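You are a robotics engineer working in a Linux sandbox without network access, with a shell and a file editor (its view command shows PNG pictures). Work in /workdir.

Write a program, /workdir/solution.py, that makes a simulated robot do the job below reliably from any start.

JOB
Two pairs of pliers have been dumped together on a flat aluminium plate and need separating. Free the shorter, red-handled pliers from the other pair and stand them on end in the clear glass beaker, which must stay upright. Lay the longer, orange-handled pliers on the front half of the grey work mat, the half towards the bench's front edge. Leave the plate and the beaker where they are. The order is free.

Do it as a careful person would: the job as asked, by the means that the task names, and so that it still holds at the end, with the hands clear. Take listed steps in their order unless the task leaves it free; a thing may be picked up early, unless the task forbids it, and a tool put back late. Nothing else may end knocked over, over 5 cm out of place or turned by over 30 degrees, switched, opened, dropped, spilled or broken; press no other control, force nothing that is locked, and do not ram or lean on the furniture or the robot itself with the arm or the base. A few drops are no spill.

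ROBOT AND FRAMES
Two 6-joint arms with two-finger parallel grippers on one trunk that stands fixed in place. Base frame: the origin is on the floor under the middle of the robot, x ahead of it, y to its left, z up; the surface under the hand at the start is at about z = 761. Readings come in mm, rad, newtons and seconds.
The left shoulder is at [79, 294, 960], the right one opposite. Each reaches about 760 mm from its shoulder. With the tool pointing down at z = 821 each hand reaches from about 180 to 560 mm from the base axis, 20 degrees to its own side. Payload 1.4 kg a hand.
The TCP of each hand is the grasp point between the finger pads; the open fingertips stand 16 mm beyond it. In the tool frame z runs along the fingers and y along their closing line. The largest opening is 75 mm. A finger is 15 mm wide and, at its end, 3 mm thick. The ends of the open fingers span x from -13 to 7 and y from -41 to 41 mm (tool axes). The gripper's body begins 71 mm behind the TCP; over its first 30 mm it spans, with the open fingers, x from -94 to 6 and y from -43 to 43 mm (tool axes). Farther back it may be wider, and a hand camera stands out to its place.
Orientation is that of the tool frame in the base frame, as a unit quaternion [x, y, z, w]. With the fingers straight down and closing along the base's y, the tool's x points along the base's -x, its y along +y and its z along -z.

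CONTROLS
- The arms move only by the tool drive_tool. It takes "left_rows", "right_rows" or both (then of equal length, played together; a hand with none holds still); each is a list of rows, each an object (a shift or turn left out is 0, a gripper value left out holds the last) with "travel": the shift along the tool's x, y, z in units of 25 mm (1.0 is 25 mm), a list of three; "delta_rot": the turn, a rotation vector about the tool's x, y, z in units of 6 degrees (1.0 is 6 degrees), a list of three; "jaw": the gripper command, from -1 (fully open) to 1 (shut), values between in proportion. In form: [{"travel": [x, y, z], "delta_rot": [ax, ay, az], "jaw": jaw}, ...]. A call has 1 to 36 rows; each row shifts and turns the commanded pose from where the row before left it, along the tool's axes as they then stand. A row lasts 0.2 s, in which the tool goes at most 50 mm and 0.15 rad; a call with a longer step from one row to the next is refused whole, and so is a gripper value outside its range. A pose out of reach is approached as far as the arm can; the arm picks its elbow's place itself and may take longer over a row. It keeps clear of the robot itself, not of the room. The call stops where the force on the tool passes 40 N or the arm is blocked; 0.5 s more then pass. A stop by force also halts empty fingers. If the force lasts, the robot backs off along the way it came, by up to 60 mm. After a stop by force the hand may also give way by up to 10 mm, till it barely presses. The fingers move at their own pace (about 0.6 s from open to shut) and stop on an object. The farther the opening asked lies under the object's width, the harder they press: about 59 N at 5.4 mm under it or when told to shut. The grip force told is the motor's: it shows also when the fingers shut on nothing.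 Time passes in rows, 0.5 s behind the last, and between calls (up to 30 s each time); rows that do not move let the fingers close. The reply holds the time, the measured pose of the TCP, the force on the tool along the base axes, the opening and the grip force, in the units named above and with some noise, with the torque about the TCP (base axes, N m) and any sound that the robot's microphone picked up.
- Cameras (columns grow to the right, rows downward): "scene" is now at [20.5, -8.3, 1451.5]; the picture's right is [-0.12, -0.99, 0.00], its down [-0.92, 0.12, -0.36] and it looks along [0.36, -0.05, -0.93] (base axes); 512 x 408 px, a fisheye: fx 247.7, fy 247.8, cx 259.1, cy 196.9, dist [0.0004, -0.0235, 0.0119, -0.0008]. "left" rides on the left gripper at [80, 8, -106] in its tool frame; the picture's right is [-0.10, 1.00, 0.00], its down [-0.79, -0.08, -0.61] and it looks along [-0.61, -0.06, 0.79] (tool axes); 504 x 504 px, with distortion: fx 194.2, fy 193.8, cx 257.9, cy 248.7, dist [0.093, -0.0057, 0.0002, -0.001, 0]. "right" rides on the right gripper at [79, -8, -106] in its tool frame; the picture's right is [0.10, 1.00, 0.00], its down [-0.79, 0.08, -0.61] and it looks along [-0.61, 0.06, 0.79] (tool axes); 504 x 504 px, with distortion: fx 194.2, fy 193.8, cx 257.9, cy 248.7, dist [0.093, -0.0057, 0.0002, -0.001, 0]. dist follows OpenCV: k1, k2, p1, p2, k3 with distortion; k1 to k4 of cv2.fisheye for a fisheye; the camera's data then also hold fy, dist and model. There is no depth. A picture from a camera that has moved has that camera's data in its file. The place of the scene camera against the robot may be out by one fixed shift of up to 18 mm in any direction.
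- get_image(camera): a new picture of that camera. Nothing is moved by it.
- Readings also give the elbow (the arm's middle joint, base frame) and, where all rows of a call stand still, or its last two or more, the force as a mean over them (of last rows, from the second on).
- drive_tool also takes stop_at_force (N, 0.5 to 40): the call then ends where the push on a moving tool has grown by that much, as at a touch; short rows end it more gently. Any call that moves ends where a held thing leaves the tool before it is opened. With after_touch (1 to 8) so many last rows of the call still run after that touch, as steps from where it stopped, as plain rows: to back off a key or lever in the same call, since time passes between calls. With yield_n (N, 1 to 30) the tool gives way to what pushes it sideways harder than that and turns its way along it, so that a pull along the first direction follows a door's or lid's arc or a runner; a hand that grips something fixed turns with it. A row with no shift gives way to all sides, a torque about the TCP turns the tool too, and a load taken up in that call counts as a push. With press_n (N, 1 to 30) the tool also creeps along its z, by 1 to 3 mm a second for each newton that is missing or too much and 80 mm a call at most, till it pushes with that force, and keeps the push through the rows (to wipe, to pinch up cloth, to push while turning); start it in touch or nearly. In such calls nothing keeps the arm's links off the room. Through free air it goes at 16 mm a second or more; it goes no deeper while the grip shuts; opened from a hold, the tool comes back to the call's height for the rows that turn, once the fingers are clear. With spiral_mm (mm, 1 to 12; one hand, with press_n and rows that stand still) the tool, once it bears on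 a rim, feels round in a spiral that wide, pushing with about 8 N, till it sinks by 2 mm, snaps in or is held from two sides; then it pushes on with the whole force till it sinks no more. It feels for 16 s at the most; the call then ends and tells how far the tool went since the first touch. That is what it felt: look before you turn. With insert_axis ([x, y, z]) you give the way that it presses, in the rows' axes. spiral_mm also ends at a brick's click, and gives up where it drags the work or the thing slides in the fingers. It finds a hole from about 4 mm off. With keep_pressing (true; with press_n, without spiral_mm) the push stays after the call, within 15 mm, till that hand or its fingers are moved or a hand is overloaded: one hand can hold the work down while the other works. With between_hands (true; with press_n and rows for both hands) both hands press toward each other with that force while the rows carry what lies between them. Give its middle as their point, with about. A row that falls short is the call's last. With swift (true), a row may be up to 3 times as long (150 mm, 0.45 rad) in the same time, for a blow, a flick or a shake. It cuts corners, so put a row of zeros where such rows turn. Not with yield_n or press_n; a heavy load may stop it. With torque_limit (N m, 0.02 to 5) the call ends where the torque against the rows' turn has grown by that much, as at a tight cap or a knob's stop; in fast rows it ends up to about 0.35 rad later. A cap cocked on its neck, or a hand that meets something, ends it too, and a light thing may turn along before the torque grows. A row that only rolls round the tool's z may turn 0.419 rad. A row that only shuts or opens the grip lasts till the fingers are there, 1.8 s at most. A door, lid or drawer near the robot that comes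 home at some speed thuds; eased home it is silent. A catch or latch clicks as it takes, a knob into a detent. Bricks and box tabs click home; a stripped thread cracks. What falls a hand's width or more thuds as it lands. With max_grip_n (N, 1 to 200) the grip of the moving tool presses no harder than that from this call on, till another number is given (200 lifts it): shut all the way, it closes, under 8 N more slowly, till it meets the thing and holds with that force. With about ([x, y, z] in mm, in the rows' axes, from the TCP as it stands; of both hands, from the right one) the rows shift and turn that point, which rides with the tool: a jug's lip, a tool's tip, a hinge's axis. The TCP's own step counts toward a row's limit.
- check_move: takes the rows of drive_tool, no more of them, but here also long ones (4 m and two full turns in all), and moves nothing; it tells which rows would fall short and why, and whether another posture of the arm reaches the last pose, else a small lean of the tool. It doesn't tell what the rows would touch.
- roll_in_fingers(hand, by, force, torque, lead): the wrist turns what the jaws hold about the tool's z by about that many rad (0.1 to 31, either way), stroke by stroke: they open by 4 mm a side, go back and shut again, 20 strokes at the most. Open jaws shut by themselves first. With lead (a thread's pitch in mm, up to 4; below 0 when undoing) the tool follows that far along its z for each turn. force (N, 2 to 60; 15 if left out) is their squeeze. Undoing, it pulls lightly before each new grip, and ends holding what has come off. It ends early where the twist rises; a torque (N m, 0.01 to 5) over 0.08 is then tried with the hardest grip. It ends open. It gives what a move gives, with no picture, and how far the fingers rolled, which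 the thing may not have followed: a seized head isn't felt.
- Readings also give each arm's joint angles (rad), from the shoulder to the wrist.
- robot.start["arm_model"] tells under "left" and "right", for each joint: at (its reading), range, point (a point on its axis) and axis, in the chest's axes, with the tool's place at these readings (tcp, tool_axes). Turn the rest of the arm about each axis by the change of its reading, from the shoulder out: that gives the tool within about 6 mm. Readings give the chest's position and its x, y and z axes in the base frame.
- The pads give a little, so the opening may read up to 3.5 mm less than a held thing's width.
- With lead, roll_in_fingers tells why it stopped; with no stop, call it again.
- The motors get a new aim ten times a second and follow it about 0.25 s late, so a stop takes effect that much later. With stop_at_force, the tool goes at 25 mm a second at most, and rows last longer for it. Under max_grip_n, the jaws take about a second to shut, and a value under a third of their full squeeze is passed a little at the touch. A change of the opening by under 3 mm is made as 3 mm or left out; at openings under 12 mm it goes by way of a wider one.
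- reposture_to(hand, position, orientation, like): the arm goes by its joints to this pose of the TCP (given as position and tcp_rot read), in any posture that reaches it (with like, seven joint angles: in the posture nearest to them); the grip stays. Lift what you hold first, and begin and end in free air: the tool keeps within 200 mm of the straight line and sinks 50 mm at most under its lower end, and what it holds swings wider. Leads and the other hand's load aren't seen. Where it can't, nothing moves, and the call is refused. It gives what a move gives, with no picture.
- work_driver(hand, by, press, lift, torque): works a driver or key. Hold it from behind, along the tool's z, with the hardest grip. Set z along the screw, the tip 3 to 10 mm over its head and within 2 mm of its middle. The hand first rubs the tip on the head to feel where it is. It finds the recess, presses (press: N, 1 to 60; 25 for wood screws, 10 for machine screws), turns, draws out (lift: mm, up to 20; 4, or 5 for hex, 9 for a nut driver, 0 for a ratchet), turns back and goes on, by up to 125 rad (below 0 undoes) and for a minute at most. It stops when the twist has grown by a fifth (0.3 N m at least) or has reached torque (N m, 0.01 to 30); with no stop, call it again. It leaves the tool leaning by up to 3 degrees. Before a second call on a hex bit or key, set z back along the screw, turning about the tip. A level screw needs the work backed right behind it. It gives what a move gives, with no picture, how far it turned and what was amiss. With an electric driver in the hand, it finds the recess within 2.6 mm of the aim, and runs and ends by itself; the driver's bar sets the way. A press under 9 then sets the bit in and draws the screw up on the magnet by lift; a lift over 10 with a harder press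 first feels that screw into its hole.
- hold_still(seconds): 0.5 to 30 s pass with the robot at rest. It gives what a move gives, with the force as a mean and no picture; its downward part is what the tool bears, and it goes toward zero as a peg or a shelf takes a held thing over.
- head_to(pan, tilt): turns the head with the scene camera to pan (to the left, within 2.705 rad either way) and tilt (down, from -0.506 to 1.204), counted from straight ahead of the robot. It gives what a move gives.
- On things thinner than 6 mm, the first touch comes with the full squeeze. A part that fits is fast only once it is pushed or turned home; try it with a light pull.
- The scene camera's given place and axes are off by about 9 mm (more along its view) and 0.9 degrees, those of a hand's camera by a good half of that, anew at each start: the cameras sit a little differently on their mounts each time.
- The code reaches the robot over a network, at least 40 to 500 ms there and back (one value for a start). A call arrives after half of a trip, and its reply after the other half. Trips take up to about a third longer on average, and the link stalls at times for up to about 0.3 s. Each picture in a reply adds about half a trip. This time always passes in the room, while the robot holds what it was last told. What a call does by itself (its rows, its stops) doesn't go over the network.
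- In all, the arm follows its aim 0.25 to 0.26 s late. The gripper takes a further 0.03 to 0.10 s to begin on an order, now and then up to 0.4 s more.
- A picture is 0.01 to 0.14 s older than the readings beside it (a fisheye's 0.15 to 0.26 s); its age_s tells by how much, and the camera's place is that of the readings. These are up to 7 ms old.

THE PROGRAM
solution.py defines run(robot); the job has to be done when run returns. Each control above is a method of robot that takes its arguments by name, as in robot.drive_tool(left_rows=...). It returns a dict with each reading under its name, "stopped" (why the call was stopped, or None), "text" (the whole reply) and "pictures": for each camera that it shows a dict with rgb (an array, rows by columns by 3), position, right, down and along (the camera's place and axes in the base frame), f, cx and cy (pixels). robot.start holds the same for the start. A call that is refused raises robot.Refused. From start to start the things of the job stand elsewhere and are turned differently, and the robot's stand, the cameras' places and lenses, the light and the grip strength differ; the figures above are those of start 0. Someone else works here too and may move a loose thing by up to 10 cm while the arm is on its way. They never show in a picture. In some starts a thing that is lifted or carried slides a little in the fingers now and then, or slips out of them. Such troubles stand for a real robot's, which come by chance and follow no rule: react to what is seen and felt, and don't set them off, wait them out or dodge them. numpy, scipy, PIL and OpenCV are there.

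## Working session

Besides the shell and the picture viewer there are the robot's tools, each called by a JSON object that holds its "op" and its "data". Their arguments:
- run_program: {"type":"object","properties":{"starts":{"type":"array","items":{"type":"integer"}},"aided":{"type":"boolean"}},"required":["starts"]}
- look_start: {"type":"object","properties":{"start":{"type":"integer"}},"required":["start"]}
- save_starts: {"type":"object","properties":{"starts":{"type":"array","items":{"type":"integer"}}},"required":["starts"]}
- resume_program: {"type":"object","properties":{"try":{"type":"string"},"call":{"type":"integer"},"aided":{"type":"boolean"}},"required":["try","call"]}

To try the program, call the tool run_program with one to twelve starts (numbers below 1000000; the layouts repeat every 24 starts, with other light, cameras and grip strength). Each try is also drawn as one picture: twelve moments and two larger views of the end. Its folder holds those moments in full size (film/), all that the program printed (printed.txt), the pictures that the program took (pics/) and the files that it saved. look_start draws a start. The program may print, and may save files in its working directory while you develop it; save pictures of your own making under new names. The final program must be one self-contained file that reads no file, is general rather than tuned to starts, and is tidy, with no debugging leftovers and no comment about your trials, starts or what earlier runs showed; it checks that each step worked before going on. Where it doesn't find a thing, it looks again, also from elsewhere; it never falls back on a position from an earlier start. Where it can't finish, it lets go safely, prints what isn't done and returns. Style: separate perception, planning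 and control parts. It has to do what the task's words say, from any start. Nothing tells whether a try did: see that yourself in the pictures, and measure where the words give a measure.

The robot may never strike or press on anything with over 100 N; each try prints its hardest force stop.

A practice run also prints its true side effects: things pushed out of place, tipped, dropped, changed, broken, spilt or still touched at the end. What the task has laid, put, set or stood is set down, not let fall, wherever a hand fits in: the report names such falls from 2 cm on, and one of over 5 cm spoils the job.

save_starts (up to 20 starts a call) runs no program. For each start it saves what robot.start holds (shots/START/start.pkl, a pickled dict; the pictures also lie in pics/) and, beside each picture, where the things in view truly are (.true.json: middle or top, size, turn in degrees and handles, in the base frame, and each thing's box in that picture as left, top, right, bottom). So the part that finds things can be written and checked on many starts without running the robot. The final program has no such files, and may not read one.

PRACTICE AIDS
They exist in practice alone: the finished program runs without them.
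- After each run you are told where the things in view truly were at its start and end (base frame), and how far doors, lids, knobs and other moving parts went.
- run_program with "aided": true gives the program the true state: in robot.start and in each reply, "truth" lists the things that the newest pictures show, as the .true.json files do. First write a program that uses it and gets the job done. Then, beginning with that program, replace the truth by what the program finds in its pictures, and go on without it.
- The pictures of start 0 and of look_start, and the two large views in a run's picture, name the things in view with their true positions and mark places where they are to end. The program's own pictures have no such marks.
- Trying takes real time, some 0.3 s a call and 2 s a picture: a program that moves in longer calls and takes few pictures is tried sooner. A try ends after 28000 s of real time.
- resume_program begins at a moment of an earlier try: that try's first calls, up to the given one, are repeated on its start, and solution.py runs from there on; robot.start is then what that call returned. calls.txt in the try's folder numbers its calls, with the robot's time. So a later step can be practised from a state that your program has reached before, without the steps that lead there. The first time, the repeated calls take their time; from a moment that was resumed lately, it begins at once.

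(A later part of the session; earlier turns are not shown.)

```bash
cd /workdir; cat src/p2_planning.py
```

```text
# ============================================================================
# Planning
# ============================================================================

GRIP_DEPTH = {"handles": 7.5, "joint": 6.0, "head": 6.0}  # of the fingertips under the pair's middle
HOVER = 100.0        # height over a thing from which the hand first looks at it
SKIM = 20.0          # height at which the fingers clear a pair that lies flat
WIDE_SPLAY = 4 * DEG  # handles that are splayed further are shut before they are gripped
FAIR = 0.2           # a rating that will do

# Where along a pair it may be gripped, and by how many degrees the fingers' slanted back
# edges may be tipped toward it; each with the best rating that such a grip can earn.
GRIP_PLACES = {(RED, "handles"): ((12, 2.0), (4, 0.9), (-6, 0.6), (30, 0.5), (-22, 0.4), (46, 0.3), (-36, 0.3)),
               (RED, "joint"): ((82, 0.6),),
               (RED, "head"): ((96, 0.9), (106, 0.5)),
               (ORANGE, "handles"): ((50, 2.0), (30, 0.95), (66, 0.9), (8, 0.6), (82, 0.3), (-15, 0.2)),
               (ORANGE, "head"): ((88, 0.9), (95, 0.6))}
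GRIP_TILTS = {RED: ((25, 2.0), (30, 2.0), (20, 0.95), (12, 0.9), (0, 0.9), (-10, 0.5), (-22, 0.3)),
              ORANGE: ((12, 2.0), (24, 2.0), (0, 0.9), (-10, 0.5), (-22, 0.3))}

# The parts by which a pair may be carried, and how firmly it hangs in the fingers by each.
FIRMNESS = {RED: {"handles": 1.0, "joint": 0.5, "head": 0.5}, ORANGE: {"handles": 1.0}}

# By how many degrees a pair may be set down with one handle first, and the best rating for that.
LAY_ROLLS = ((0, 2.0), (8, 0.95), (15, 0.85))

# Balls (x, y, z, radius) in the tool's axes that cover one finger and the gripper's body.
FINGER_BALLS = np.array([(0, 1, 12, 6), (-5, 6, -15, 10), (-5, 16, -50, 12),
                         (-40, 8, -25, 10), (-45, 14, -55, 12), (-85, 8, -62, 12)], float)
BODY_BALLS = np.array([(x, y, -85, 20) for x in (-12, -44, -76) for y in (-26, 26)]
                      + [(-44, 0, -120, 38), (-44, 0, -165, 40), (80, 0, -106, 28), (35, 0, -120, 22)])

# The robot's own beam and chest, each by the x of its front and the z of its top.
TRUNK = np.array([(165.0, 853.0), (70.0, 1000.0)])


def angle_about(axis, start, end):
    """The turn about an axis that brings one direction nearest to another."""
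    start, end = (v - (v @ axis)[..., None] * axis for v in (start, end))
    return np.arctan2(np.cross(start, end) @ axis, (start * end).sum(-1))


class Arm:
    """The kinematics of one arm, for many poses at a time."""

    JOINTS = [0, 1, 3, 4, 5, 6]
    HARMLESS = np.array([0, 0, 0, 0, 0, 0.08])  # by how much each joint may fall short

    def __init__(self, start, side):
        model = start["arm_model"][side]
        chest = frame(start["chest position"], np.transpose(start["chest axes"]))
        self.zero = np.array(model["at"])[self.JOINTS]
        self.low, self.high = np.array(model["range"])[self.JOINTS].T
        self.points = carry(chest, np.array(model["point"])[self.JOINTS])
        self.axes = unit(np.array(model["axis"])[self.JOINTS] @ chest[:3, :3].T)
        self.home = chest @ frame(model["tcp"], Rotation.from_matrix(
            np.transpose(model["tool_axes"])).as_matrix())
        self.wrist = self.points[5] + self.axes[5] * ((self.points[4] - self.points[5]) @ self.axes[5])

        # Balls that cover the forearm and the wrist's motor, and the joint that carries each.
        elbow, hinge = self.points[2:4]
        motor = self.wrist + 60 * unit(self.points[4] - self.wrist)
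        self.balls = np.vstack([np.linspace(elbow, hinge, 6), motor, motor + (hinge - self.wrist) * 0.6])
        self.radii = np.array([45, 42, 40, 40, 40, 45, 40, 34])
        self.carriers = [2] * 6 + [3] * 2

    def _swing(self, joint, angles):
        poses = np.tile(np.eye(4), (len(angles), 1, 1))
        poses[:, :3, :3] = Rotation.from_rotvec(angles[:, None] * self.axes[joint]).as_matrix()
        poses[:, :3, 3] = self.points[joint] - poses[:, :3, :3] @ self.points[joint]
        return poses

    def forward(self, joints):
        """The tool's poses, and the centres of the arm's balls."""
        swings = (self._swing(joint, angles) for joint, angles in enumerate((joints - self.zero).T))
        motions = list(itertools.accumulate(swings, np.matmul))
        centres = [motions[joint][:, :3, :3] @ ball + motions[joint][:, :3, 3]
                   for joint, ball in zip(self.carriers, self.balls)]
        return motions[-1] @ self.home, np.stack(centres, axis=1)

    def solve(self, poses):
        """The joint angles for tool poses, and how far they stay from the arm's limits."""
        base, pitch, yaw, roll = self.axes[[0, 1, 4, 5]]
        shoulder, elbow, hinge = self.points[1:4]
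        motion = poses @ inverse(self.home)
        wrist = motion[:, :3, :3] @ self.wrist + motion[:, :3, 3]
        pan = angle_about(base, self.wrist - self.points[0], wrist - self.points[0])
        motion = self._swing(0, -pan) @ motion

        pointing = motion[:, :3, :3] @ roll
        at_home = angle_about(yaw, pitch, roll)
        sway = np.sign(at_home) * np.arccos(np.clip(pointing @ pitch, -1, 1)) - at_home
        swayed = self._swing(4, sway)[:, :3, :3]
        dip = angle_about(pitch, swayed @ roll, pointing)
        dipped = self._swing(1, dip)[:, :3, :3]
        spin = angle_about(roll, yaw, np.swapaxes(dipped @ swayed, 1, 2) @ motion[:, :3, :3] @ yaw)

        goal = motion[:, :3, :3] @ self.wrist + motion[:, :3, 3] + dipped @ (hinge - self.wrist)
        upper, fore, span = (np.linalg.norm(np.cross(v, pitch), axis=-1)
                             for v in (elbow - shoulder, hinge - elbow, goal - shoulder))
        bend = np.arccos(np.clip((span ** 2 - upper ** 2 - fore ** 2) / (2 * upper * fore), -1, 1))
        at_home = angle_about(pitch, elbow - shoulder, hinge - elbow)
        flex = np.sign(at_home) * bend - at_home
        flexed = self._swing(2, flex)[:, :3, :3] @ (hinge - elbow) + elbow
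        lift = angle_about(pitch, flexed - shoulder, goal - shoulder)

        signs = np.sign(self.axes[1:4] @ pitch)
        joints = self.zero + np.column_stack(
            [pan, signs[0] * lift, signs[1] * flex, signs[2] * (dip - lift - flex), sway, spin])
        middle = (self.low + self.high) / 2
        joints = middle + (joints - middle + np.pi) % (2 * np.pi) - np.pi
        margin = (np.minimum(joints - self.low, self.high - joints) + self.HARMLESS).min(1)
        return joints, np.minimum(margin, (bend - 0.25) / 2)

    def within_limits(self, poses):
        """The nearest poses that the joints allow, keeping the place rather than the turn."""
        allowed = np.array(poses)
        for _ in range(2):
            allowed[:, :3, 3] = np.array(poses)[:, :3, 3]
            joints = self.solve(allowed)[0]
            limited = np.clip(joints, self.low + 0.035, self.high - 0.035)
            beyond = (limited != joints).any(1)
            allowed[beyond] = self.forward(limited)[0][beyond]
        return allowed


def grips_on(pair, part):
    """Poses of the tool on a pair, each with the best rating that it can earn.

    The fingers lie square on the handles, but stay level on the narrow parts. With facing 1
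    the hand's camera is on the side of the head, with -1 on that of the handles; only from
    there does it see the handles while the fingers are over the narrow parts.
    """
    facings = (1, -1) if part == "handles" else (-1,)
    for (place, by_place), facing, (tilt, by_tilt) in itertools.product(
            GRIP_PLACES[pair.shape, part], facings, GRIP_TILTS[pair.shape]):
        seat = frame((place, 0, 0))
        if part != "handles":
            seat = inverse(pair.pose) @ level_frame(*carry(pair.pose, (place, 0, 0)), yaw_of(pair.pose))
        pose = frame(turn=np.diag([facing, -facing, -1.0])) @ frame(turn=(0, tilt * DEG, 0))
        ends = carry(pose, FINGER_END)
        shift = (-ends[:, 0].mean(), 0, -GRIP_DEPTH[part] - ends[:, 2].min())
        yield seat @ shifted(pose, shift), min(by_place, by_tilt)


def rods_beside(pairs, tool):
    """Where points of these pairs lie on the closing line, and how deep inside a finger's outline."""
    rods = np.vstack([np.empty((0, 3))] + [pair.points(pair.shape.rods) for pair in pairs])
    x, y, z = carry(inverse(tool), rods).T
    (front, _, end), (back, _, _) = FINGER_END
    return y, np.min([front - x, end - z, (x - back + end - z) / np.sqrt(2)], axis=0)


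def finger_places(pair, others, tool, width):
    """Rating, opening and sideways shift with which the fingers best get down beside a width.

    Another pair must not be caught as they shut, be it by one finger deep beside it or by
    both. Where it lies deep it is better missed, but a finger that lands on it is low enough.
    """
    out = width / 2 + np.arange(2, 24, 0.5)
    own, own_depth = rods_beside([pair], tool)
    other, depth = rods_beside(others, tool)
    ratings, swept = [], []
    for side in (1, -1):
        clear, landing = (
            np.abs(side * np.r_[own[own_depth > -8], other[depth > least]] - out[:, None]).min(1, initial=30)
            - Pliers.HALF_THICKNESS - FINGER_THICKNESS / 2 for least in (-8, 0))
        ratings.append(np.maximum(soft_cap((clear - 1) / 3), 0.4 * soft_cap((landing - 1) / 3)))
        in_the_way = (side * other > width / 2 - 5) & (side * other < out[:, None])
        swept.append(np.where(in_the_way, depth, -20).max(1, initial=-20))
    free = (np.maximum.outer(*swept) < 3.5) * np.interp(np.minimum.outer(*swept), [-7, -3], [1, 0.1])
    openings, shifts = out[:, None] + out - FINGER_THICKNESS, (out[:, None] - out) / 2
    fitting = (openings <= min(width + 30, FULL_OPENING)) & (np.abs(shifts) <= 9)
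    rating = np.minimum.outer(*ratings) * free * fitting
    best = np.unravel_index(np.argmax(rating - 0.001 * np.abs(shifts)), rating.shape)
    return rating[best], openings[best], shifts[best]


def held_width(load):
    """The width of what lies between the fingers."""
    return load.shape.width(inverse(load.pose)[0, 3], load.splay)


def centred(load):
    """A load as it sits once the fingers have shut on it."""
    middle = carry(load.pose, (inverse(load.pose)[0, 3], 0, 0))
    return Placed(load.shape, shifted(load.pose, (0, -middle[1], 0)))


def upright_dip(load):
    """How far the fingers point down while the red pliers in them hang head down."""
    return np.arcsin(load.pose[2, 0])


def at_beaker(mouth, load, shift, dip=None):
    """The tool's pose with the red pliers' tip at a shift from the beaker's mouth.

    The mouth's x points away from the hand. A dip turns the hand's camera toward the rim.
    """
    lean = 0 if dip is None else dip - upright_dip(load)
    swing = frame(RED.tip * UP, (0, lean, 0)) @ frame(-RED.tip * UP)
    return mouth @ frame(shift) @ swing @ head_down(0) @ inverse(load.pose)


def first_look(mouth, load, side=0):
    """Where the hand first looks past the red pliers at the rim, from straight before it or from a side."""
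    return at_beaker(mouth, load, (-50 - 15 * abs(side), 45 * side, 42), 37 * DEG)


def last_look(mouth, load, side=0):
    """Where it looks again before they go in."""
    return at_beaker(mouth, load, (-40 - 5 * abs(side), 22 * side, 22 + 5 * abs(side)), 30 * DEG)


def park_pose(side):
    """Where a hand is out of the scene camera's way."""
    sign = 1 if side == "left" else -1
    return level_frame(255, sign * 410, 1035, sign * 225 * DEG) @ frame(turn=(np.pi, 0, 0))


def staged(poses):
    """Where the hand waits before it comes in low, from the robot's side, to lay a thing down."""
    return shifted(poses, (-45, 0, 55))


def on_front_half(pair, mat):
    x, y, _ = carry(inverse(mat), pair.footprint).T
    return x.min() > -MAT_SIZE[0] / 2 - 6 and x.max() < 6 and np.abs(y).max() < MAT_SIZE[1] / 2


def piled(scene):
    """Whether the red pliers lie on the orange ones."""
    return len(scene.lying) == 2 and over(scene.lying[ORANGE], scene.lying[RED])[1::3].any()


def over_pile(scene, tool):
    """Whether the fingers, at this pose, have the lower pair of a pile under them."""
    return piled(scene) and cKDTree(scene.lying[ORANGE].footprint).query(tool[:3, 3])[0] < 55


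def astride(pair, scene):
    """Whether the beaker stands between a pair's handles, so that they must not be shut."""
    if scene.rim is None:
        return False
    x, y, _ = carry(inverse(pair.pose), scene.rim[:3, 3])
    return pair.shape.end - RIM_RADIUS < x < pair.shape.collar and abs(y) < 20


def resting_height(pair, scene):
    """The height of a pair's middle if it lies flat on one surface, else None."""
    ground = ground_under(pair, scene.plate)
    if piled(scene) or np.mean(ground == np.median(ground)) < 0.8:
        return None
    return np.median(ground) + 7.5


def hand_balls(opening=FULL_OPENING):
    finger = FINGER_BALLS + (0, opening / 2, 0, 0)
    return np.vstack([finger, finger * (1, -1, 1, 1), BODY_BALLS])


def load_balls(load):
    return np.column_stack([load.footprint, np.full(len(load.footprint), 6)])


def soft_cap(rating):
    return np.minimum(rating, 0.9 + 0.1 * rating)


@dataclass
class Attempt:
    """What a step does, in which way, and at which pose of the pliers or the beaker."""

    kind: str
    way: object
    pose: np.ndarray


@dataclass
class Grip:
    """A hand's pose on a pair, and the opening with which it gets there."""

    hand: object
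    attempt: Attempt
    pose: np.ndarray
    opening: float
    rating: float


class Planner:
    """Chooses grips, resting places and routes in one surveyed scene.

    Choices are rated by their tightest margin: 1 is comfortable, 0 is no margin at all.
    """

    def __init__(self, scene, hands, misses):
        self.scene, self.hands, self.misses = scene, hands, misses
        beaker = [] if scene.rim is None else [beaker_points(scene.rim, scene.red_stands)]
        self.without_beaker = cKDTree(scene.clutter)
        self.everything = cKDTree(np.vstack([scene.clutter] + beaker))
        self.known_spots = {}

    def trust(self, kind, way, poses):
        """The best rating that is left to a step at each pose, given the like ones that have failed."""
        left = np.ones(len(poses))
        for miss in self.misses:
            alike = ((np.linalg.norm(poses[:, :3, 3] - miss.pose[:3, 3], axis=1) < 15)
                     & (poses[:, :3, 0] @ miss.pose[:3, 0] > np.cos(8 * DEG)) & (miss.kind == kind))
            left[alike] *= 0.4 if miss.way == way else 0.7
        return np.where(left < 1, left, 2.0)

    def room(self, hand, joints, balls, obstacles, floor=-np.inf):
        """The least free space round the arm's and the tool's balls, per set of joint angles."""
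        poses, on_arm = hand.arm.forward(joints)
        centres = balls[:, :3] @ np.swapaxes(poses[:, :3, :3], 1, 2) + poses[:, None, :3, 3]
        centres = np.concatenate([centres, on_arm], axis=1)
        from_trunk = np.linalg.norm(np.maximum(centres[..., None, ::2] - TRUNK, 0), axis=-1).min(-1)
        centres = centres + hand.offset
        from_things = np.minimum(obstacles.query(centres, distance_upper_bound=85)[0], 85)
        distance = np.min([from_trunk, from_things, centres[..., 2] - floor], axis=0)
        return (distance - np.r_[balls[:, 3], hand.arm.radii]).min(1)

    def rate(self, hand, stages, balls, obstacles, rating, bar):
        """Lower the ratings of choices by how well the hand takes up their poses in all stages."""
        rating = np.array(rating, float)
        for with_room in (False, True):
            for poses in stages:
                alive = np.flatnonzero(rating > bar)
                if not len(alive):
                    return rating
                joints, margin = hand.arm.solve(shifted(poses[alive], -hand.offset))
                if with_room:
                    share = (self.room(hand, joints, balls, obstacles) - 2) / 23
                else:
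                    share = margin / 0.2
                rating[alive] = np.minimum(rating[alive], soft_cap(share))
        return rating

    def reach(self, hand, tools, opening, rating, bar=0.0):
        """The same for coming down from above to these poses with open fingers."""
        stages = [tools, shifted(tools, HOVER * UP)]
        return self.rate(hand, stages, hand_balls(opening), self.everything, rating, bar)

    def route(self, hand, goal):
        """Poses, as the arm reads them, that lead to a goal clear of all things; or None."""
        arm = hand.arm
        ends = arm.solve(np.array([hand.reading, shifted(goal, -hand.offset)]))[0]
        ends = np.clip(ends, arm.low, arm.high)
        balls = hand_balls(hand.opening)
        if hand.load is not None:
            balls = np.vstack([balls, load_balls(hand.load)])
        share = np.linspace(0, 1, 31)

        def room(joints):
            return self.room(hand, joints, balls, self.everything, floor=PLATE_Z + 15)

        first, last = np.minimum(room(ends) - 3, 30)
        needed = np.interp(share, [0, 0.4, 0.6, 1], [first, 30, 30, last])
        scatter = np.random.default_rng(0).normal(size=(400, 6)) * np.linspace(0, 0.6, 400)[:, None]
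        best, best_slack = None, -12
        for via in np.clip(ends.mean(0) + scatter, arm.low + 0.1, arm.high - 0.1):
            joints = np.clip(CubicSpline([0, 0.5, 1], [ends[0], via, ends[1]])(share), arm.low, arm.high)
            slack = (room(joints) - needed).min()
            if slack > best_slack:
                best, best_slack = joints, slack
            if slack >= 0:
                break
        return None if best is None else arm.forward(CubicSpline(share, best)(np.linspace(0, 1, 200)))[0]

    def stand(self, hand, load, bar=0.0):
        """Rating, and the beaker's mouth as turned for the hand."""
        if self.scene.rim is None:
            return 0.0, None
        azimuths = np.arange(-180, 180, 7.5) * DEG
        mouths = np.array([level_frame(*self.scene.rim[:3, 3], azimuth) for azimuth in azimuths])
        bottoms = at_beaker(mouths, load, -BEAKER_DEPTH * UP)
        over_rim = carry(bottoms[0], [*FINGER_END, (-45, 0, -17)])[:, 2].min() - RIM_Z
        ceiling = soft_cap(min((over_rim - 2) / 8, (upright_dip(load) - 0.1) / 0.2))
        stages = [bottoms, first_look(mouths, load), last_look(mouths, load),
                  at_beaker(mouths, load, 20 * UP), bottoms @ frame((0, 0, -60))]
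        ratings = np.minimum(self.trust("stand", hand.side, mouths), ceiling)
        ratings = self.rate(hand, stages, hand_balls(), self.without_beaker, ratings, bar)
        return ratings.max(), mouths[ratings.argmax()]

    def spots(self, pliers, area, size, yaws, flat_things):
        """Poses of the pliers lying inside a rectangle, rated by their distance from edges and things."""
        cell, border = 4.0, 8.0
        half = np.array(size) / 2 + border
        x, y = np.meshgrid(*(np.arange(-h, h + 1, cell) for h in half), indexing="ij")
        ground = carry(area, np.stack([x, y, 0 * x], -1))
        ground[..., 2] = BENCH_Z + 2
        others = [pair.footprint for pair in self.scene.lying.values() if pair.shape is not pliers]
        things = cKDTree(np.vstack([self.everything.data, *others, *flat_things]))
        from_things = np.minimum(things.query(ground, distance_upper_bound=60)[0], 60)
        from_edges = np.minimum(half[0] - np.abs(x), half[1] - np.abs(y)) - border
        free = soft_cap(np.minimum((from_things - 3) / 13, (from_edges + 3) / 16))
        places = np.random.default_rng(0).permutation(np.column_stack([x[free > 0], y[free > 0]]))
        poses, ratings = [], []
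        for yaw in np.asarray(yaws) * DEG:
            fitting, rating = places, np.full(len(places), 2.0)
            for point in carry(level_frame(0, 0, 0, yaw), pliers.footprint[::-1])[:, :2]:
                cells = (fitting + point + half).T / cell
                rating = np.minimum(rating, ndimage.map_coordinates(free, cells, order=1))
                fitting, rating = fitting[rating > 0.05], rating[rating > 0.05]
            for index in np.argsort(-np.minimum(rating, 1), kind="stable")[:150]:
                poses.append(area @ level_frame(*fitting[index], Pliers.HALF_THICKNESS + 1, yaw))
                ratings.append(rating[index])
        return np.reshape(poses, (-1, 4, 4)), np.array(ratings)

    @cached_property
    def mat_spots(self):
        """Resting places for the orange pliers on the mat's front half."""
        front_half = self.scene.mat @ frame((-MAT_SIZE[0] / 4, 0, 0))
        return self.spots(ORANGE, front_half, (MAT_SIZE[0] / 2, MAT_SIZE[1] - 50), range(0, 360, 4), [])

    def bench_spots(self, pliers):
        """Places on the bench before the mat; best are those from which a hand can finish."""
        if pliers not in self.known_spots:
            plate = self.scene.plate
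            covered = [] if plate is None else [carry(plate, PLATE.points * s) for s in np.linspace(0, 1, 12)]
            area = level_frame(340, -20, BENCH_Z)
            poses, ratings = self.spots(pliers, area, (240, 880), range(0, 360, 15), covered)
            grip = next(grips_on(Placed(pliers, frame()), "handles"))[0]
            load = Placed(pliers, inverse(grip))
            onward = [self.reach(hand, poses @ grip, FULL_OPENING, np.minimum(ratings, self.finish(hand, load)))
                      for hand in self.hands]
            self.known_spots[pliers] = poses, np.max([ratings / 10, *onward], axis=0)
        return self.known_spots[pliers]

    def lay(self, hand, load, spots, bar=0.0):
        """Rating and pose for setting the load down on the best of these resting places."""
        flat, ratings = spots
        ratings = np.minimum(ratings, self.trust("lay", hand.side, flat))
        best = (0.0, None)
        for roll, ceiling in LAY_ROLLS if len(flat) else ():
            toward_robot = Rotation.from_rotvec(np.outer(np.sign(flat[:, 0, 1]), (roll * DEG, 0, 0)))
            poses = shifted(flat, 22 * np.sin(roll * DEG) * UP)
            poses[:, :3, :3] = flat[:, :3, :3] @ toward_robot.as_matrix()
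            tools = poses @ inverse(load.pose)
            stages = [tools, shifted(tools, SKIM * UP), staged(tools)]
            rating = self.rate(hand, stages, hand_balls(held_width(load) + 10), self.everything,
                               np.minimum(ratings, ceiling), bar)
            if rating.max() > bar:
                best, bar = (rating.max(), poses[rating.argmax()]), rating.max() + 0.03
        return best

    def finish(self, hand, load, bar=0.0):
        """The rating for bringing a load to where it belongs."""
        if load.shape is RED:
            return self.stand(hand, load, bar)[0]
        return self.lay(hand, load, self.mat_spots, bar)[0]

    def put_aside(self, hand, load, bar=0.0):
        """The rating for laying a load on the bench."""
        return self.lay(hand, load, self.bench_spots(load.shape), bar)[0]

    def best_grip(self, hands, pair, part, sequel=None):
        """The best grip on a part of a pair, or None; sequel(hand, load, bar) rates what follows."""
        others = [other for other in self.scene.lying.values() if other.shape is not pair.shape]
        best, bar = None, 0.03
        for grip, ceiling in grips_on(pair, part):
            load = pair.at(inverse(grip))
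            play, opening, shift = finger_places(pair, others, pair.pose @ grip, held_width(load))
            grip = grip @ frame((0, shift, 0))
            for hand in hands:
                way = hand.side, grip[0, 0] > 0
                rating = np.minimum(self.trust(part, way, pair.pose[None]), min(ceiling, play))
                rating = self.reach(hand, pair.pose @ grip[None], opening, rating, bar)[0]
                if sequel and rating > bar:
                    rating = min(rating, sequel(hand, centred(load), bar))
                if rating > bar:
                    best = Grip(hand, Attempt(part, way, pair.pose), grip, opening, rating)
                    bar = rating + 0.03
        return best

    def squeeze(self, hands, pair):
        """The best grip for just shutting a pair, or None."""
        grips = filter(None, [self.best_grip(hands, pair, part) for part in ("handles", "head")])
        return max(grips, key=lambda grip: grip.rating, default=None)

    def choose(self, hands, pair):
        """A grip that serves to the end, or else the best one for putting the pair aside."""
        def worth(grip):
            return grip.rating * FIRMNESS[pair.shape][grip.attempt.kind] if grip else 0

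        if astride(pair, self.scene):
            return self.best_grip(hands, pair, "joint", self.put_aside)
        grips = [self.best_grip(hands, pair, "handles", self.finish)]
        if worth(grips[0]) < FAIR:
            grips += [self.best_grip(hands, pair, part, self.put_aside) for part in FIRMNESS[pair.shape]]
        return max(grips, key=worth)
```

```bash
cd /workdir; cat dev/dbg.py; cat dev/key.sh; cat dev/show2.py; ls runs/040_start89; cut -c1-170 runs/040_start89/trace.txt | head -120
```

```text
# ---- development trace (not part of the final file) ----
import pickle as _pk, traceback as _tb
np.set_printoptions(precision=1, suppress=True, linewidth=220)
_LOG=[]; _T=[0.0]; _LAST=[None]
def _ypr(T): return Rotation.from_matrix(T[:3,:3]).as_euler('ZYX',degrees=True)
_F=open('trace.txt','w'); _print=print
def _say(*a): _print('%5.1f'%_T[0],*a,file=_F,flush=True)
def print(*a): _say('>>>>',*a); _print('%.0f'%_T[0],*a)
def _pl(m): return m and dict(cue=m.shape.cue,pose=m.pose,splay=m.splay,hits=m.hits,visible=m.visible)
def _rec(kind,view,**k): _LOG.append(dict(kind=kind,pic=view._pic,n=view._n,pose=view.pose.copy(),**k))
_vi=View.__init__; _N=[0]
def _vinit(s,p): _vi(s,p); s._pic=p; _N[0]+=1; s._n=_N[0]
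View.__init__=_vinit
def _wrap(name,fn):
    o=globals()[name]
    def w(*a,**k):
        r=o(*a,**k); fn(r,*a,**k); return r
    globals()[name]=w
def _wrapm(cls,name,after=None,before=None):
    o=getattr(cls,name)
    def w(*a,**k):
        b=before(*a,**k) if before else None
        r=o(*a,**k)
        if after: after(r,b,*a,**k)
        return r
    setattr(cls,name,w)
_wrap('best_of',lambda r,*a:_LAST.__setitem__(0,r))
def _q(m): l=m or _LAST[0]; return ('' if m else 'FAILED ')+'%d/%d'%(l.hits,l.visible)
def _held(m,view,tool,load):
    l=m or _LAST[0]; d=inverse(load.pose)@inverse(tool)@l.pose; _rec('held',view,m=_pl(l),tool=tool,load=_pl(load))
    _say('  #%d held'%view._n,_q(m),'change',d[:3,3],_ypr(d),'grip at',(inverse(l.pose)@tool)[:3,3],'splay %.1f'%(l.splay/DEG))
_wrap('find_held',_held)
def _rim(m,view,rim,reach,*a):
    if not m: return _say('  #%d rim FAILED'%view._n)
    l=m; _rec('rim',view,m=_pl(l),rim=rim,reach=reach); _say('  #%d rim'%view._n,_q(m),l.pose[:3,3]-rim[:3,3],_ypr(inverse(rim)@l.pose))
_wrap('find_rim',_rim)
_wrap('find_plate',lambda m,v,p,*a:(_rec('plate',v,m=_pl(m or _LAST[0]),plate=p),m or _say('  #%d plate'%v._n,_q(m))))
_wrap('find_ground',lambda m,v,sc,pv,*a:(_rec('ground',v,pts=carry((m or _LAST[0]).pose,(m or _LAST[0]).shape.points)),_say('  #%d ground'%v._n,_q(m))))
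def _near(m,v,pair,reach,*a):
    l=m or _LAST[0]; _rec('near',v,m=_pl(l),pair=_pl(pair),reach=reach); _say('  #%d near'%v._n,_q(m),l.pose[:3,3],_ypr(l.pose),'splay %.1f'%(l.splay/DEG))
_wrap('find_near',_near)
_wrap('standing_hits',lambda m,v,rim:m>20 and _say('  standing',m))
def _scene(sc,view,*a,**k):
    _rec('scene',view,scene=sc and dict(mat=sc.mat,plate=sc.plate,rim=sc.rim,stands=sc.red_stands,lying=[_pl(v) for v in sc.lying.values()]))
    if sc is None: return _say('scene None')
    _say('#%d SCENE plate'%view._n,None if sc.plate is None else sc.plate[:2,3],'rim',None if sc.rim is None else sc.rim[:2,3],'stands',sc.red_stands,{k.cue:np.r_[v.pose[:3,3],_ypr(v.pose)[0],v.splay/DEG,v.hits].round().astype(int).tolist() for k,v in sc.lying.items()})
_wrap('read_scene',_scene)
_wrapm(Hand,'look',lambda v,b,h:_rec('look',v,tool=h.pose,reading=h.reading,aim=h.aim,opening=h.opening,side=h.side,shifts=list(h.finger_shifts),load=_pl(h.load)))
_wrapm(Hand,'tie',lambda r,b,h,v,*a:r and (_rec('tie',v,offset=h.offset,twist=h.twist),_say('  #%d tie'%v._n,'d',h.pose[:3,3]-b[:3,3],'offset',h.offset,'twist',np.degrees(turn_between(np.eye(4),h.twist)))),lambda h,*a:h.pose)
_wrapm(Hand,'move',lambda r,b,h,g,*a,**k:_say('  move to',g[:3,3],'left',h.pose[:3,3]-g[:3,3],'%.1fdeg'%np.degrees(gap(h.pose,g)[1]),'lag',h.reading[:3,3]-h.aim[:3,3]))
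_wrapm(Hand,'sweep',lambda r,b,h,*a,**k:_say('  sweep',h.side,h.reading[:3,3],'lag',h.reading[:3,3]-h.aim[:3,3],'%.1fdeg'%np.degrees(gap(h.aim,h.reading)[1])))
_wrapm(Hand,'touch_down',lambda r,b,h,*a:_say('  touch',r,'F',h.support,*(('lowest z',h.lowest.round(1),'ypr',_ypr(h.pose@h.load.pose)) if h.load else ('tips z',carry(h.pose,FINGER_END)[:,2].min().round(1))),'lag',h.reading[:3,3]-h.aim[:3,3]))
_wrapm(Hand,'shut',lambda r,b,h:_say('  shut',h.opening,'fingers',len(h.finger_shifts),h.finger_shifts and np.median(h.finger_shifts,0)))
_wrapm(Planner,'best_grip',lambda r,b,p,hs,pl,*a:_say('PICK',pl.shape.cue,[getattr(x,'__name__',x) for x in a],r and ('%.2f'%r.rating,r.hand.side,round(carry(r.pose,FINGER_END)[:,0].mean()),int(np.sign(r.pose[0,0])),round(np.degrees(np.arcsin(r.pose[2,0]))),float(round(r.pose[1,3],1)),round(r.opening))))
_wrapm(Job,'stand',before=lambda j,h,*a:(lambda r:_say('STAND %.2f'%r[0],round(yaw_of(r[1])/DEG),'dip %.0f'%(upright_dip(h.load)/DEG)))(j.planner.stand(h,h.load)))
def _lay(j,h,spots,*a):
    r,s=j.planner.lay(h,h.load,spots); _say('LAY %.2f'%r,s is not None and (carry(s,(41,0,0)),_ypr(s).round()))
_wrapm(Job,'lay',before=_lay)
class _Spy:
    def __init__(s,r): s._r=r
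    def __getattr__(s,n):
        a=getattr(s._r,n)
        if n in('start','Refused'): return a
        def f(**k):
            r=a(**k); _T[0]=r.get('time',_T[0]); t=r.get('text','')
            if r.get('stopped') or 'short' in t or 'sound' in t.lower() or 'heard' in t.lower(): _say('  !!',n,r.get('stopped'),'|',[l[:200] for l in t.split('\n') if 'short' in l or 'sound' in l.lower() or 'heard' in l.lower()][:3])
            if 'truth' in r and n=='get_image': _LOG.append(dict(kind='truth',n=_N[0]+1,truth=r['truth']))
            return r
        return f
_run=run
if 'FEW' in globals(): Job.ATTEMPTS=FEW
def run(robot):
    if 'left' not in robot.start.get('pictures',{}):
        robot.start.update({k:v for k,v in robot.hold_still(seconds=.5).items() if k!='pictures'})
        robot.start['pictures']={s:robot.get_image(camera=s)['pictures'][s] for s in('left','right')}
    try: _run(_Spy(robot))
    except Exception: print(_tb.format_exc())
    finally: _print('T %.0f'%_T[0]); _pk.dump(dict(start=robot.start,log=_LOG),open('trace.pkl','wb'))
#!/bin/bash
for d in /workdir/runs/$1*; do echo "== $(basename $d)"; grep -E "PICK|STAND|LAY|touch|shut|>>>>|!!|FAILED|SCENE${2:+|$2}" $d/trace.txt | sed -E 's/ +/ /g; s/fingers [0-9].*//' | cut -c1-190; done
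# show2.py cols zoom box run:n,n run:n,n ...
from show import *
a=sys.argv; box=tuple(map(int,a[3].split(','))) if a[3]!='-' else None; ims=[]
for x in a[4:]:
    r,ns=x.split(':'); L=trace(r.replace('_','_start'))['log']
    ims+=[overlay(L,int(n),float(a[2]),box) for n in ns.split(',')]
sheet(ims,int(a[1]))
calls.txt
film
film.png
pics
printed.txt
solution.py
trace.pkl
trace.txt
  3.0   sweep left [ 255.3  409.7 1030.6] lag [-0.9 -1.1 -4.2] 1.2deg
  6.9   sweep right [ 253.1 -409.5 1033.4] lag [-3.1  1.2 -1.4] 0.6deg
  8.3 #3 SCENE plate [354.9 117.7] rim [ 333.8 -278.7] stands False {'orange': [357, 158, 775, -90, 0, 80], 'red': [364, 158, 787, -91, 1, 94]}
  8.3 PICK red ['handles', 'finish'] ('1.00', 'left', 12, 1, 25, -4.2, 75)
 15.7   sweep left [361.2 153.3 902.4] lag [1.4 2.  3. ] 0.7deg
 15.7   #4 tie d [-13.8  -9.8   6.2] offset [-13.8  -9.8   6.2] twist [ 5.3 -1.9  1.2]
 15.7   #4 near 94/94 [364.2 157.4 787.6] [-91.6  -2.3   6.5] splay 0.1
 15.7   #4 near 40/39 [355.6 157.5 775.1] [-89.5  -1.4  -0.4] splay -0.0
 15.7 PICK red ['handles', 'finish'] ('0.78', 'left', 12, 1, 25, -6.0, 75)
 18.6   move to [356.6 150.6 841.2] left [ 1.2 -0.3 -0. ] 0.6deg lag [1.2 0.2 3.3]
 18.6   #5 tie d [-3.5 -0.4 -1.1] offset [-17.3 -10.1   5.1] twist [ 5.5 -2.3  2.1]
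 18.6   #5 near 92/94 [363.8 157.1 789.8] [-91.9  -3.7   4.8] splay 0.1
 22.9   move to [356.6 150.5 820.8] left [ 0.6  0.  -0.1] 0.3deg lag [-1.5  2.1 -4.5]
 22.9   #6 tie d [-0.8  3.1 -1.9] offset [-18.1  -7.    3.3] twist [ 5.9 -1.7  2.2]
 22.9   #6 near 93/94 [362.9 158.2 789.6] [-91.5  -3.4  10.8] splay 0.0
 25.4   move to [354.6 151.6 804.8] left [0.1 0.5 0.6] 0.4deg lag [ 0.6  0.7 -0.7]
 25.4   #7 tie d [-0.  -0.2  3.4] offset [-18.1  -7.2   6.6] twist [ 5.9 -1.8  2. ]
 25.4   #7 near 93/94 [362.9 157.8 790.4] [-92.   -5.3   6.4] splay -0.1
 27.0   move to [355.4 151.6 802.4] left [0.1 0.7 0.7] 0.9deg lag [-0.6 -0.3  0.3]
 28.5   shut 53.8 fingers 4 [-1.2  1.5  0.8]
 32.4   #8 held 58/64 change [-1.6  0.   1.9] [ 0.7  2.3 -3.5] grip at [ 8.  -1.  11.3] splay 0.1
 32.4   #8 held FAILED 3/10 change [ 26.4  -1.3 -13.3] [ 9.7 17.6  3.4] grip at [-32.    4.9  32.8] splay 0.0
 32.4   #8 ground 106/128
 32.4   #8 tie d [-0.1 -2.6 -4. ] offset [-18.3  -9.8   2.7] twist [ 5.6 -2.6  2.2]
 32.4 STAND 1.01 -82 dip 27
 43.0   sweep left [ 340.3 -184.5 1021.5] lag [ -2.6   7.4 -13.4] 3.2deg
 44.2   move to [ 326.6 -216.6 1012.6] left [-0.7  1.7  1.8] 0.4deg lag [ -3.2   9.1 -11.6]
 44.2   #9 held 52/62 change [-0.4 -0.1 -0.1] [-0.8  0.6 -0.3] grip at [ 8.3 -0.8 11.5] splay -0.3
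 44.2   #9 rim 34/35 [ -2.7  26.  -12.5] [-0.   1.4 -1.1]
 44.2   #9 tie d [ -1.5 -29.3  13. ] offset [-19.7 -39.2  15.7] twist [-0.9  1.   1.2]
 48.1   move to [ 327.9 -227.2  990.8] left [ 0.5 -0.5  0.1] 0.7deg lag [ -3.8   5.  -32.4]
 48.1   #10 held 50/63 change [ 0.  -0.6 -0.2] [ 0.5  0.2 -0.2] grip at [ 8.2 -0.3 11.7] splay -0.8
 48.1   #10 rim 38/51 [ 4.6 -6.  -2.1] [0.  1.5 3.4]
 48.1   #10 tie d [-8.1 14.1 -1.7] offset [-27.9 -25.1  14. ] twist [-1.4 -2.4  2.3]
 50.7   move to [ 327.3 -227.1  990.8] left [ 0.3  1.3 -0.1] 0.6deg lag [ -2.4   8.2 -12.2]
 50.7   #11 held 58/64 change [-0.2  0.5  0. ] [-0.6  0.5 -0.2] grip at [ 8.3 -0.7 11.8] splay -0.7
 50.7   #11 rim 51/55 [-3.5 -0.4  1. ] [-0.   0.7 -0.1]
 50.7   #11 tie d [ 1.9  0.3 -0.9] offset [-25.9 -24.8  13. ] twist [-1.8 -2.4  2.9]
 55.2   move to [ 333.  -267.   988.2] left [ 0.5 -0.9 -0.2] 0.1deg lag [ -1.7   4.2 -15.9]
 59.2   move to [ 333.  -267.   950.2] left [ 0.4 -1.4  1.6] 0.5deg lag [ -5.7   7.2 -17.7]
 59.2   #12 held 56/64 change [ 0.  -0.1 -0.1] [-0.4  0.2 -0. ] grip at [ 8.3 -0.6 11.9] splay -0.7
 59.2   #12 rim 45/52 [ 5.5 -0.9  1.2] [ 0.  -0.2 -0. ]
 59.2   #12 tie d [-5.2  0.9 -1.1] offset [-31.1 -23.9  11.9] twist [-1.7 -2.4  2.7]
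 62.7   move to [ 332.9 -266.9  923.2] left [ 1.1 -0.7 -1.5] 0.3deg lag [ -5.4   7.7 -20.5]
 62.7   #13 held 57/64 change [-0.1  0.1 -0.1] [ 0.1  0.3 -0.1] grip at [ 8.3 -0.7 12. ] splay -0.6
 66.7   move to [ 333.  -266.7  896.2] left [ 0.5 -0.7 -1.2] 0.2deg lag [ -5.7   7.8 -17.3]
 70.7   !! drive_tool stopped in row 1 (left hand): the held thing left the tool; the commanded pose is now the measured one | []
 70.7 >>>> Setback: the red pliers have slipped out of the fingers.
 72.4   move to [ 333.5 -267.4  895. ] left [-1.3  0.8 -2.4] 0.5deg lag [ -2.2   2.9 -13.2]
 73.7   move to [ 335.  -269.   921.8] left [ 1.3 -2.2  0.6] 0.5deg lag [ -0.9   0.7 -12.6]
 74.9   move to [ 330.1 -268.   950.3] left [ 2.4  1.6 -0.2] 0.3deg lag [  1.5   2.3 -12.8]
 76.4   move to [ 333.5 -267.9  987.9] left [ 0.5 -1.4  1.8] 0.5deg lag [  2.    0.8 -11. ]
 77.8   move to [ 330.8 -226.5  989.7] left [-1.8 -3.7  5. ] 0.3deg lag [ 0.2 -2.9 -6. ]
 78.8   move to [ 321.6 -214.7  989.3] left [0.7 2.1 0.1] 0.7deg lag [ 0.9 -0.7 -5.9]
 81.3   move to [ 325.  -245.5 1027.4] left [-0.9  0.4  2.7] 0.4deg lag [0.7 2.6 5.2]
 83.8   move to [ 322.  -194.3 1024.2] left [ 0.7 -0.3 -2.9] 0.4deg lag [ 1.1 -1.9 -7.7]
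 91.1   sweep left [ 259.8  411.2 1035.1] lag [3.6 0.4 0.3] 0.5deg
 92.2 #14 SCENE plate [355.  117.9] rim None stands False {'orange': [358, 159, 775, -91, 0, 94], 'red': [280, -439, 769, 81, 0, 90]}
 97.7 #15 SCENE plate [354.3 118.6] rim None stands False {'orange': [358, 159, 775, -90, 0, 94], 'red': [280, -440, 769, 80, 0, 87]}
103.1 #16 SCENE plate [354.6 117.8] rim None stands False {'orange': [358, 159, 775, -90, 0, 94], 'red': [280, -440, 769, 81, 0, 89]}
103.1 >>>> Setback: the beaker is not to be seen.
108.0 #17 SCENE plate [354.2 118. ] rim None stands False {'orange': [358, 158, 775, -91, 0, 94], 'red': [280, -438, 769, 80, 0, 87]}
113.2 #18 SCENE plate [354.5 118.1] rim None stands False {'orange': [358, 159, 775, -91, 0, 94], 'red': [280, -440, 769, 80, 0, 89]}
118.9 #19 SCENE plate [354.6 117.8] rim None stands False {'orange': [358, 159, 775, -91, 0, 94], 'red': [280, -441, 769, 80, 0, 90]}
118.9 >>>> Setback: the beaker is not to be seen.
124.8 #20 SCENE plate [355.1 117.7] rim None stands False {'orange': [358, 158, 775, -90, 0, 94], 'red': [280, -440, 769, 81, 0, 90]}
130.6 #21 SCENE plate [354.4 118.5] rim None stands False {'orange': [358, 159, 775, -90, 0, 94], 'red': [280, -441, 769, 80, 0, 89]}
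136.8 #22 SCENE plate [354.7 117.5] rim None stands False {'orange': [358, 158, 775, -90, 0, 94], 'red': [281, -440, 769, 81, 0, 89]}
136.8 >>>> Setback: the beaker is not to be seen.
141.9 #23 SCENE plate [354.8 117.5] rim None stands False {'orange': [359, 158, 775, -91, 0, 94], 'red': [281, -440, 769, 81, 0, 90]}
147.6 #24 SCENE plate [354.4 118.4] rim None stands False {'orange': [358, 159, 775, -90, 0, 94], 'red': [280, -440, 769, 80, 0, 89]}
153.3 #25 SCENE plate [354.6 117.9] rim None stands False {'orange': [358, 159, 775, -90, 0, 94], 'red': [280, -440, 769, 81, 0, 87]}
153.3 >>>> Setback: the beaker is not to be seen.
158.3 #26 SCENE plate [354.7 117.2] rim None stands False {'orange': [359, 158, 775, -91, 0, 94], 'red': [281, -440, 769, 81, 0, 89]}
163.6 #27 SCENE plate [354.4 118.6] rim None stands False {'orange': [358, 159, 775, -90, 0, 94], 'red': [280, -441, 769, 80, 0, 89]}
169.6 #28 SCENE plate [354.6 117.7] rim None stands False {'orange': [358, 158, 775, -90, 0, 94], 'red': [280, -440, 769, 81, 0, 88]}
169.6 >>>> Setback: the beaker is not to be seen.
175.2 #29 SCENE plate [354.7 117.6] rim None stands False {'orange': [359, 158, 775, -91, 0, 94], 'red': [281, -441, 769, 81, 0, 89]}
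181.2 #30 SCENE plate [354.4 118.3] rim None stands False {'orange': [358, 159, 775, -90, 0, 94], 'red': [280, -440, 769, 81, 0, 90]}
187.3 #31 SCENE plate [354.8 117.5] rim None stands False {'orange': [358, 158, 775, -90, 0, 94], 'red': [281, -440, 769, 80, 0, 88]}
187.3 >>>> Setback: the beaker is not to be seen.
193.3 #32 SCENE plate [354.7 118.2] rim None stands False {'orange': [358, 159, 775, -91, 0, 94], 'red': [280, -440, 769, 80, 0, 89]}
198.3 #33 SCENE plate [354.4 118. ] rim None stands False {'orange': [358, 159, 775, -90, 0, 94], 'red': [280, -440, 769, 81, 0, 88]}
204.2 #34 SCENE plate [354.7 117.5] rim None stands False {'orange': [358, 158, 775, -90, 0, 94], 'red': [280, -440, 769, 81, 0, 89]}
204.2 >>>> Setback: the beaker is not to be seen.
209.8 #35 SCENE plate [355.1 117.6] rim None stands False {'orange': [358, 158, 775, -91, 0, 94], 'red': [280, -439, 769, 81, 0, 89]}
215.8 #36 SCENE plate [354.2 118.3] rim None stands False {'orange': [358, 159, 775, -90, 0, 94], 'red': [280, -440, 769, 81, 0, 90]}
221.9 #37 SCENE plate [354.6 117.5] rim None stands False {'orange': [358, 158, 775, -90, 0, 94], 'red': [281, -440, 769, 80, 0, 88]}
221.9 >>>> Setback: the beaker is not to be seen.
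227.9 #38 SCENE plate [354.1 117.6] rim None stands False {'orange': [358, 158, 775, -90, 0, 94], 'red': [280, -439, 769, 80, 0, 89]}
233.4 #39 SCENE plate [354.3 118.2] rim None stands False {'orange': [358, 159, 775, -91, 0, 94], 'red': [280, -439, 769, 81, 0, 88]}
239.2 #40 SCENE plate [354.6 117.6] rim None stands False {'orange': [358, 158, 775, -90, 0, 94], 'red': [280, -440, 769, 81, 0, 89]}
239.2 >>>> Setback: the beaker is not to be seen.
244.4 #41 SCENE plate [354.3 117.9] rim None stands False {'orange': [358, 158, 775, -91, 0, 94], 'red': [280, -439, 769, 80, 0, 89]}
249.9 #42 SCENE plate [354.5 118.3] rim None stands False {'orange': [358, 159, 775, -90, 0, 94], 'red': [280, -440, 769, 81, 0, 88]}
255.5 #43 SCENE plate [354.6 118. ] rim None stands False {'orange': [358, 159, 775, -91, 0, 94], 'red': [280, -440, 769, 81, 0, 88]}
255.5 >>>> Setback: the beaker is not to be seen.
260.8 #44 SCENE plate [355.  117.7] rim None stands False {'orange': [358, 159, 775, -91, 0, 94], 'red': [280, -440, 769, 81, 0, 89]}
266.7 #45 SCENE plate [354.2 118.6] rim None stands False {'orange': [358, 159, 775, -90, 0, 94], 'red': [280, -440, 769, 81, 0, 90]}
272.2 #46 SCENE plate [354.5 117.7] rim None stands False {'orange': [358, 158, 775, -90, 0, 94], 'red': [280, -440, 769, 81, 0, 87]}
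272.2 >>>> Setback: the beaker is not to be seen.
277.3 #47 SCENE plate [354.8 117.8] rim None stands False {'orange': [359, 158, 776, -91, 0, 94], 'red': [281, -440, 769, 81, 0, 89]}
282.4 #48 SCENE plate [354.5 118.1] rim None stands False {'orange': [358, 159, 775, -91, 0, 94], 'red': [280, -441, 769, 80, 0, 86]}
288.1 #49 SCENE plate [354.6 117.7] rim None stands False {'orange': [358, 159, 775, -91, 0, 94], 'red': [280, -440, 769, 80, 0, 88]}
288.1 >>>> Setback: the beaker is not to be seen.
293.6 #50 SCENE plate [354.5 117.3] rim None stands False {'orange': [358, 158, 775, -90, 0, 94], 'red': [281, -440, 769, 80, 0, 89]}
299.4 #51 SCENE plate [354.2 118.5] rim None stands False {'orange': [358, 159, 775, -90, 0, 94], 'red': [280, -440, 769, 80, 0, 90]}
305.1 #52 SCENE plate [354.5 117.7] rim None stands False {'orange': [358, 158, 775, -90, 0, 94], 'red': [280, -440, 769, 81, 0, 87]}
305.1 >>>> Setback: the beaker is not to be seen.
310.7 #53 SCENE plate [355.1 117.6] rim None stands False {'orange': [358, 158, 775, -90, 0, 94], 'red': [280, -440, 769, 81, 0, 89]}
315.9 #54 SCENE plate [354.4 118.2] rim None stands False {'orange': [358, 159, 775, -90, 0, 94], 'red': [280, -440, 769, 81, 0, 89]}
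321.9 #55 SCENE plate [354.6 117.8] rim None stands False {'orange': [358, 159, 775, -90, 0, 94], 'red': [280, -440, 769, 81, 0, 89]}
321.9 >>>> Setback: the beaker is not to be seen.
327.5 #56 SCENE plate [355.2 117.6] rim None stands False {'orange': [358, 158, 776, -91, 0, 94], 'red': [280, -439, 769, 81, 0, 90]}
333.3 #57 SCENE plate [354.4 118.5] rim None stands False {'orange': [358, 159, 775, -91, 0, 94], 'red': [280, -440, 769, 80, 0, 89]}
339.1 #58 SCENE plate [354.6 117.8] rim None stands False {'orange': [358, 159, 775, -90, 0, 94], 'red': [280, -440, 769, 81, 0, 90]}
339.1 >>>> Setback: the beaker is not to be seen.
344.6 #59 SCENE plate [355. 118.] rim None stands False {'orange': [358, 159, 775, -91, 0, 94], 'red': [280, -440, 769, 81, 0, 89]}
350.4 #60 SCENE plate [354.5 118.2] rim None stands False {'orange': [358, 159, 775, -90, 0, 94], 'red': [281, -439, 769, 80, 0, 88]}
356.1 #61 SCENE plate [354.6 117.7] rim None stands False {'orange': [358, 158, 775, -90, 0, 94], 'red': [280, -440, 769, 80, 0, 88]}
```

```bash
cd /workdir; sed -n 1,200p runs/040_start89/calls.txt | awk 'NR>=45 && NR<=80' | cut -c1-260; ls runs/040_start89/film; cat runs/040_start89/printed.txt | head -5
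```

```text
45 62.8 s get_image
46 64.2 s drive_tool
47 65.0 s drive_tool
48 65.9 s drive_tool
49 66.7 s drive_tool
50 67.6 s drive_tool
51 68.4 s drive_tool
52 69.2 s drive_tool
53 70.7 s drive_tool
54 71.5 s drive_tool
55 72.4 s drive_tool
56 73.7 s drive_tool
57 74.9 s drive_tool
58 76.4 s drive_tool
59 77.8 s drive_tool
60 78.8 s drive_tool
61 80.5 s drive_tool
62 81.3 s drive_tool
63 83.0 s drive_tool
64 83.8 s drive_tool
65 91.1 s drive_tool
66 92.2 s head_to
67 92.3 s get_image
68 97.7 s head_to
69 97.8 s get_image
70 103.1 s head_to
71 103.3 s get_image
72 108.0 s head_to
73 108.2 s get_image
74 113.2 s head_to
75 113.3 s get_image
76 118.9 s head_to
77 119.1 s get_image
78 124.8 s head_to
79 124.9 s get_image
80 130.6 s head_to
00_0s.png
01_125s.png
02_261s.png
03_328s.png
04_397s.png
05_429s.png
06_462s.png
07_495s.png
08_568s.png
09_596s.png
10_664s.png
11_676s.png
71 Setback: the red pliers have slipped out of the fingers.
103 Setback: the beaker is not to be seen.
119 Setback: the beaker is not to be seen.
137 Setback: the beaker is not to be seen.
153 Setback: the beaker is not to be seen.
```

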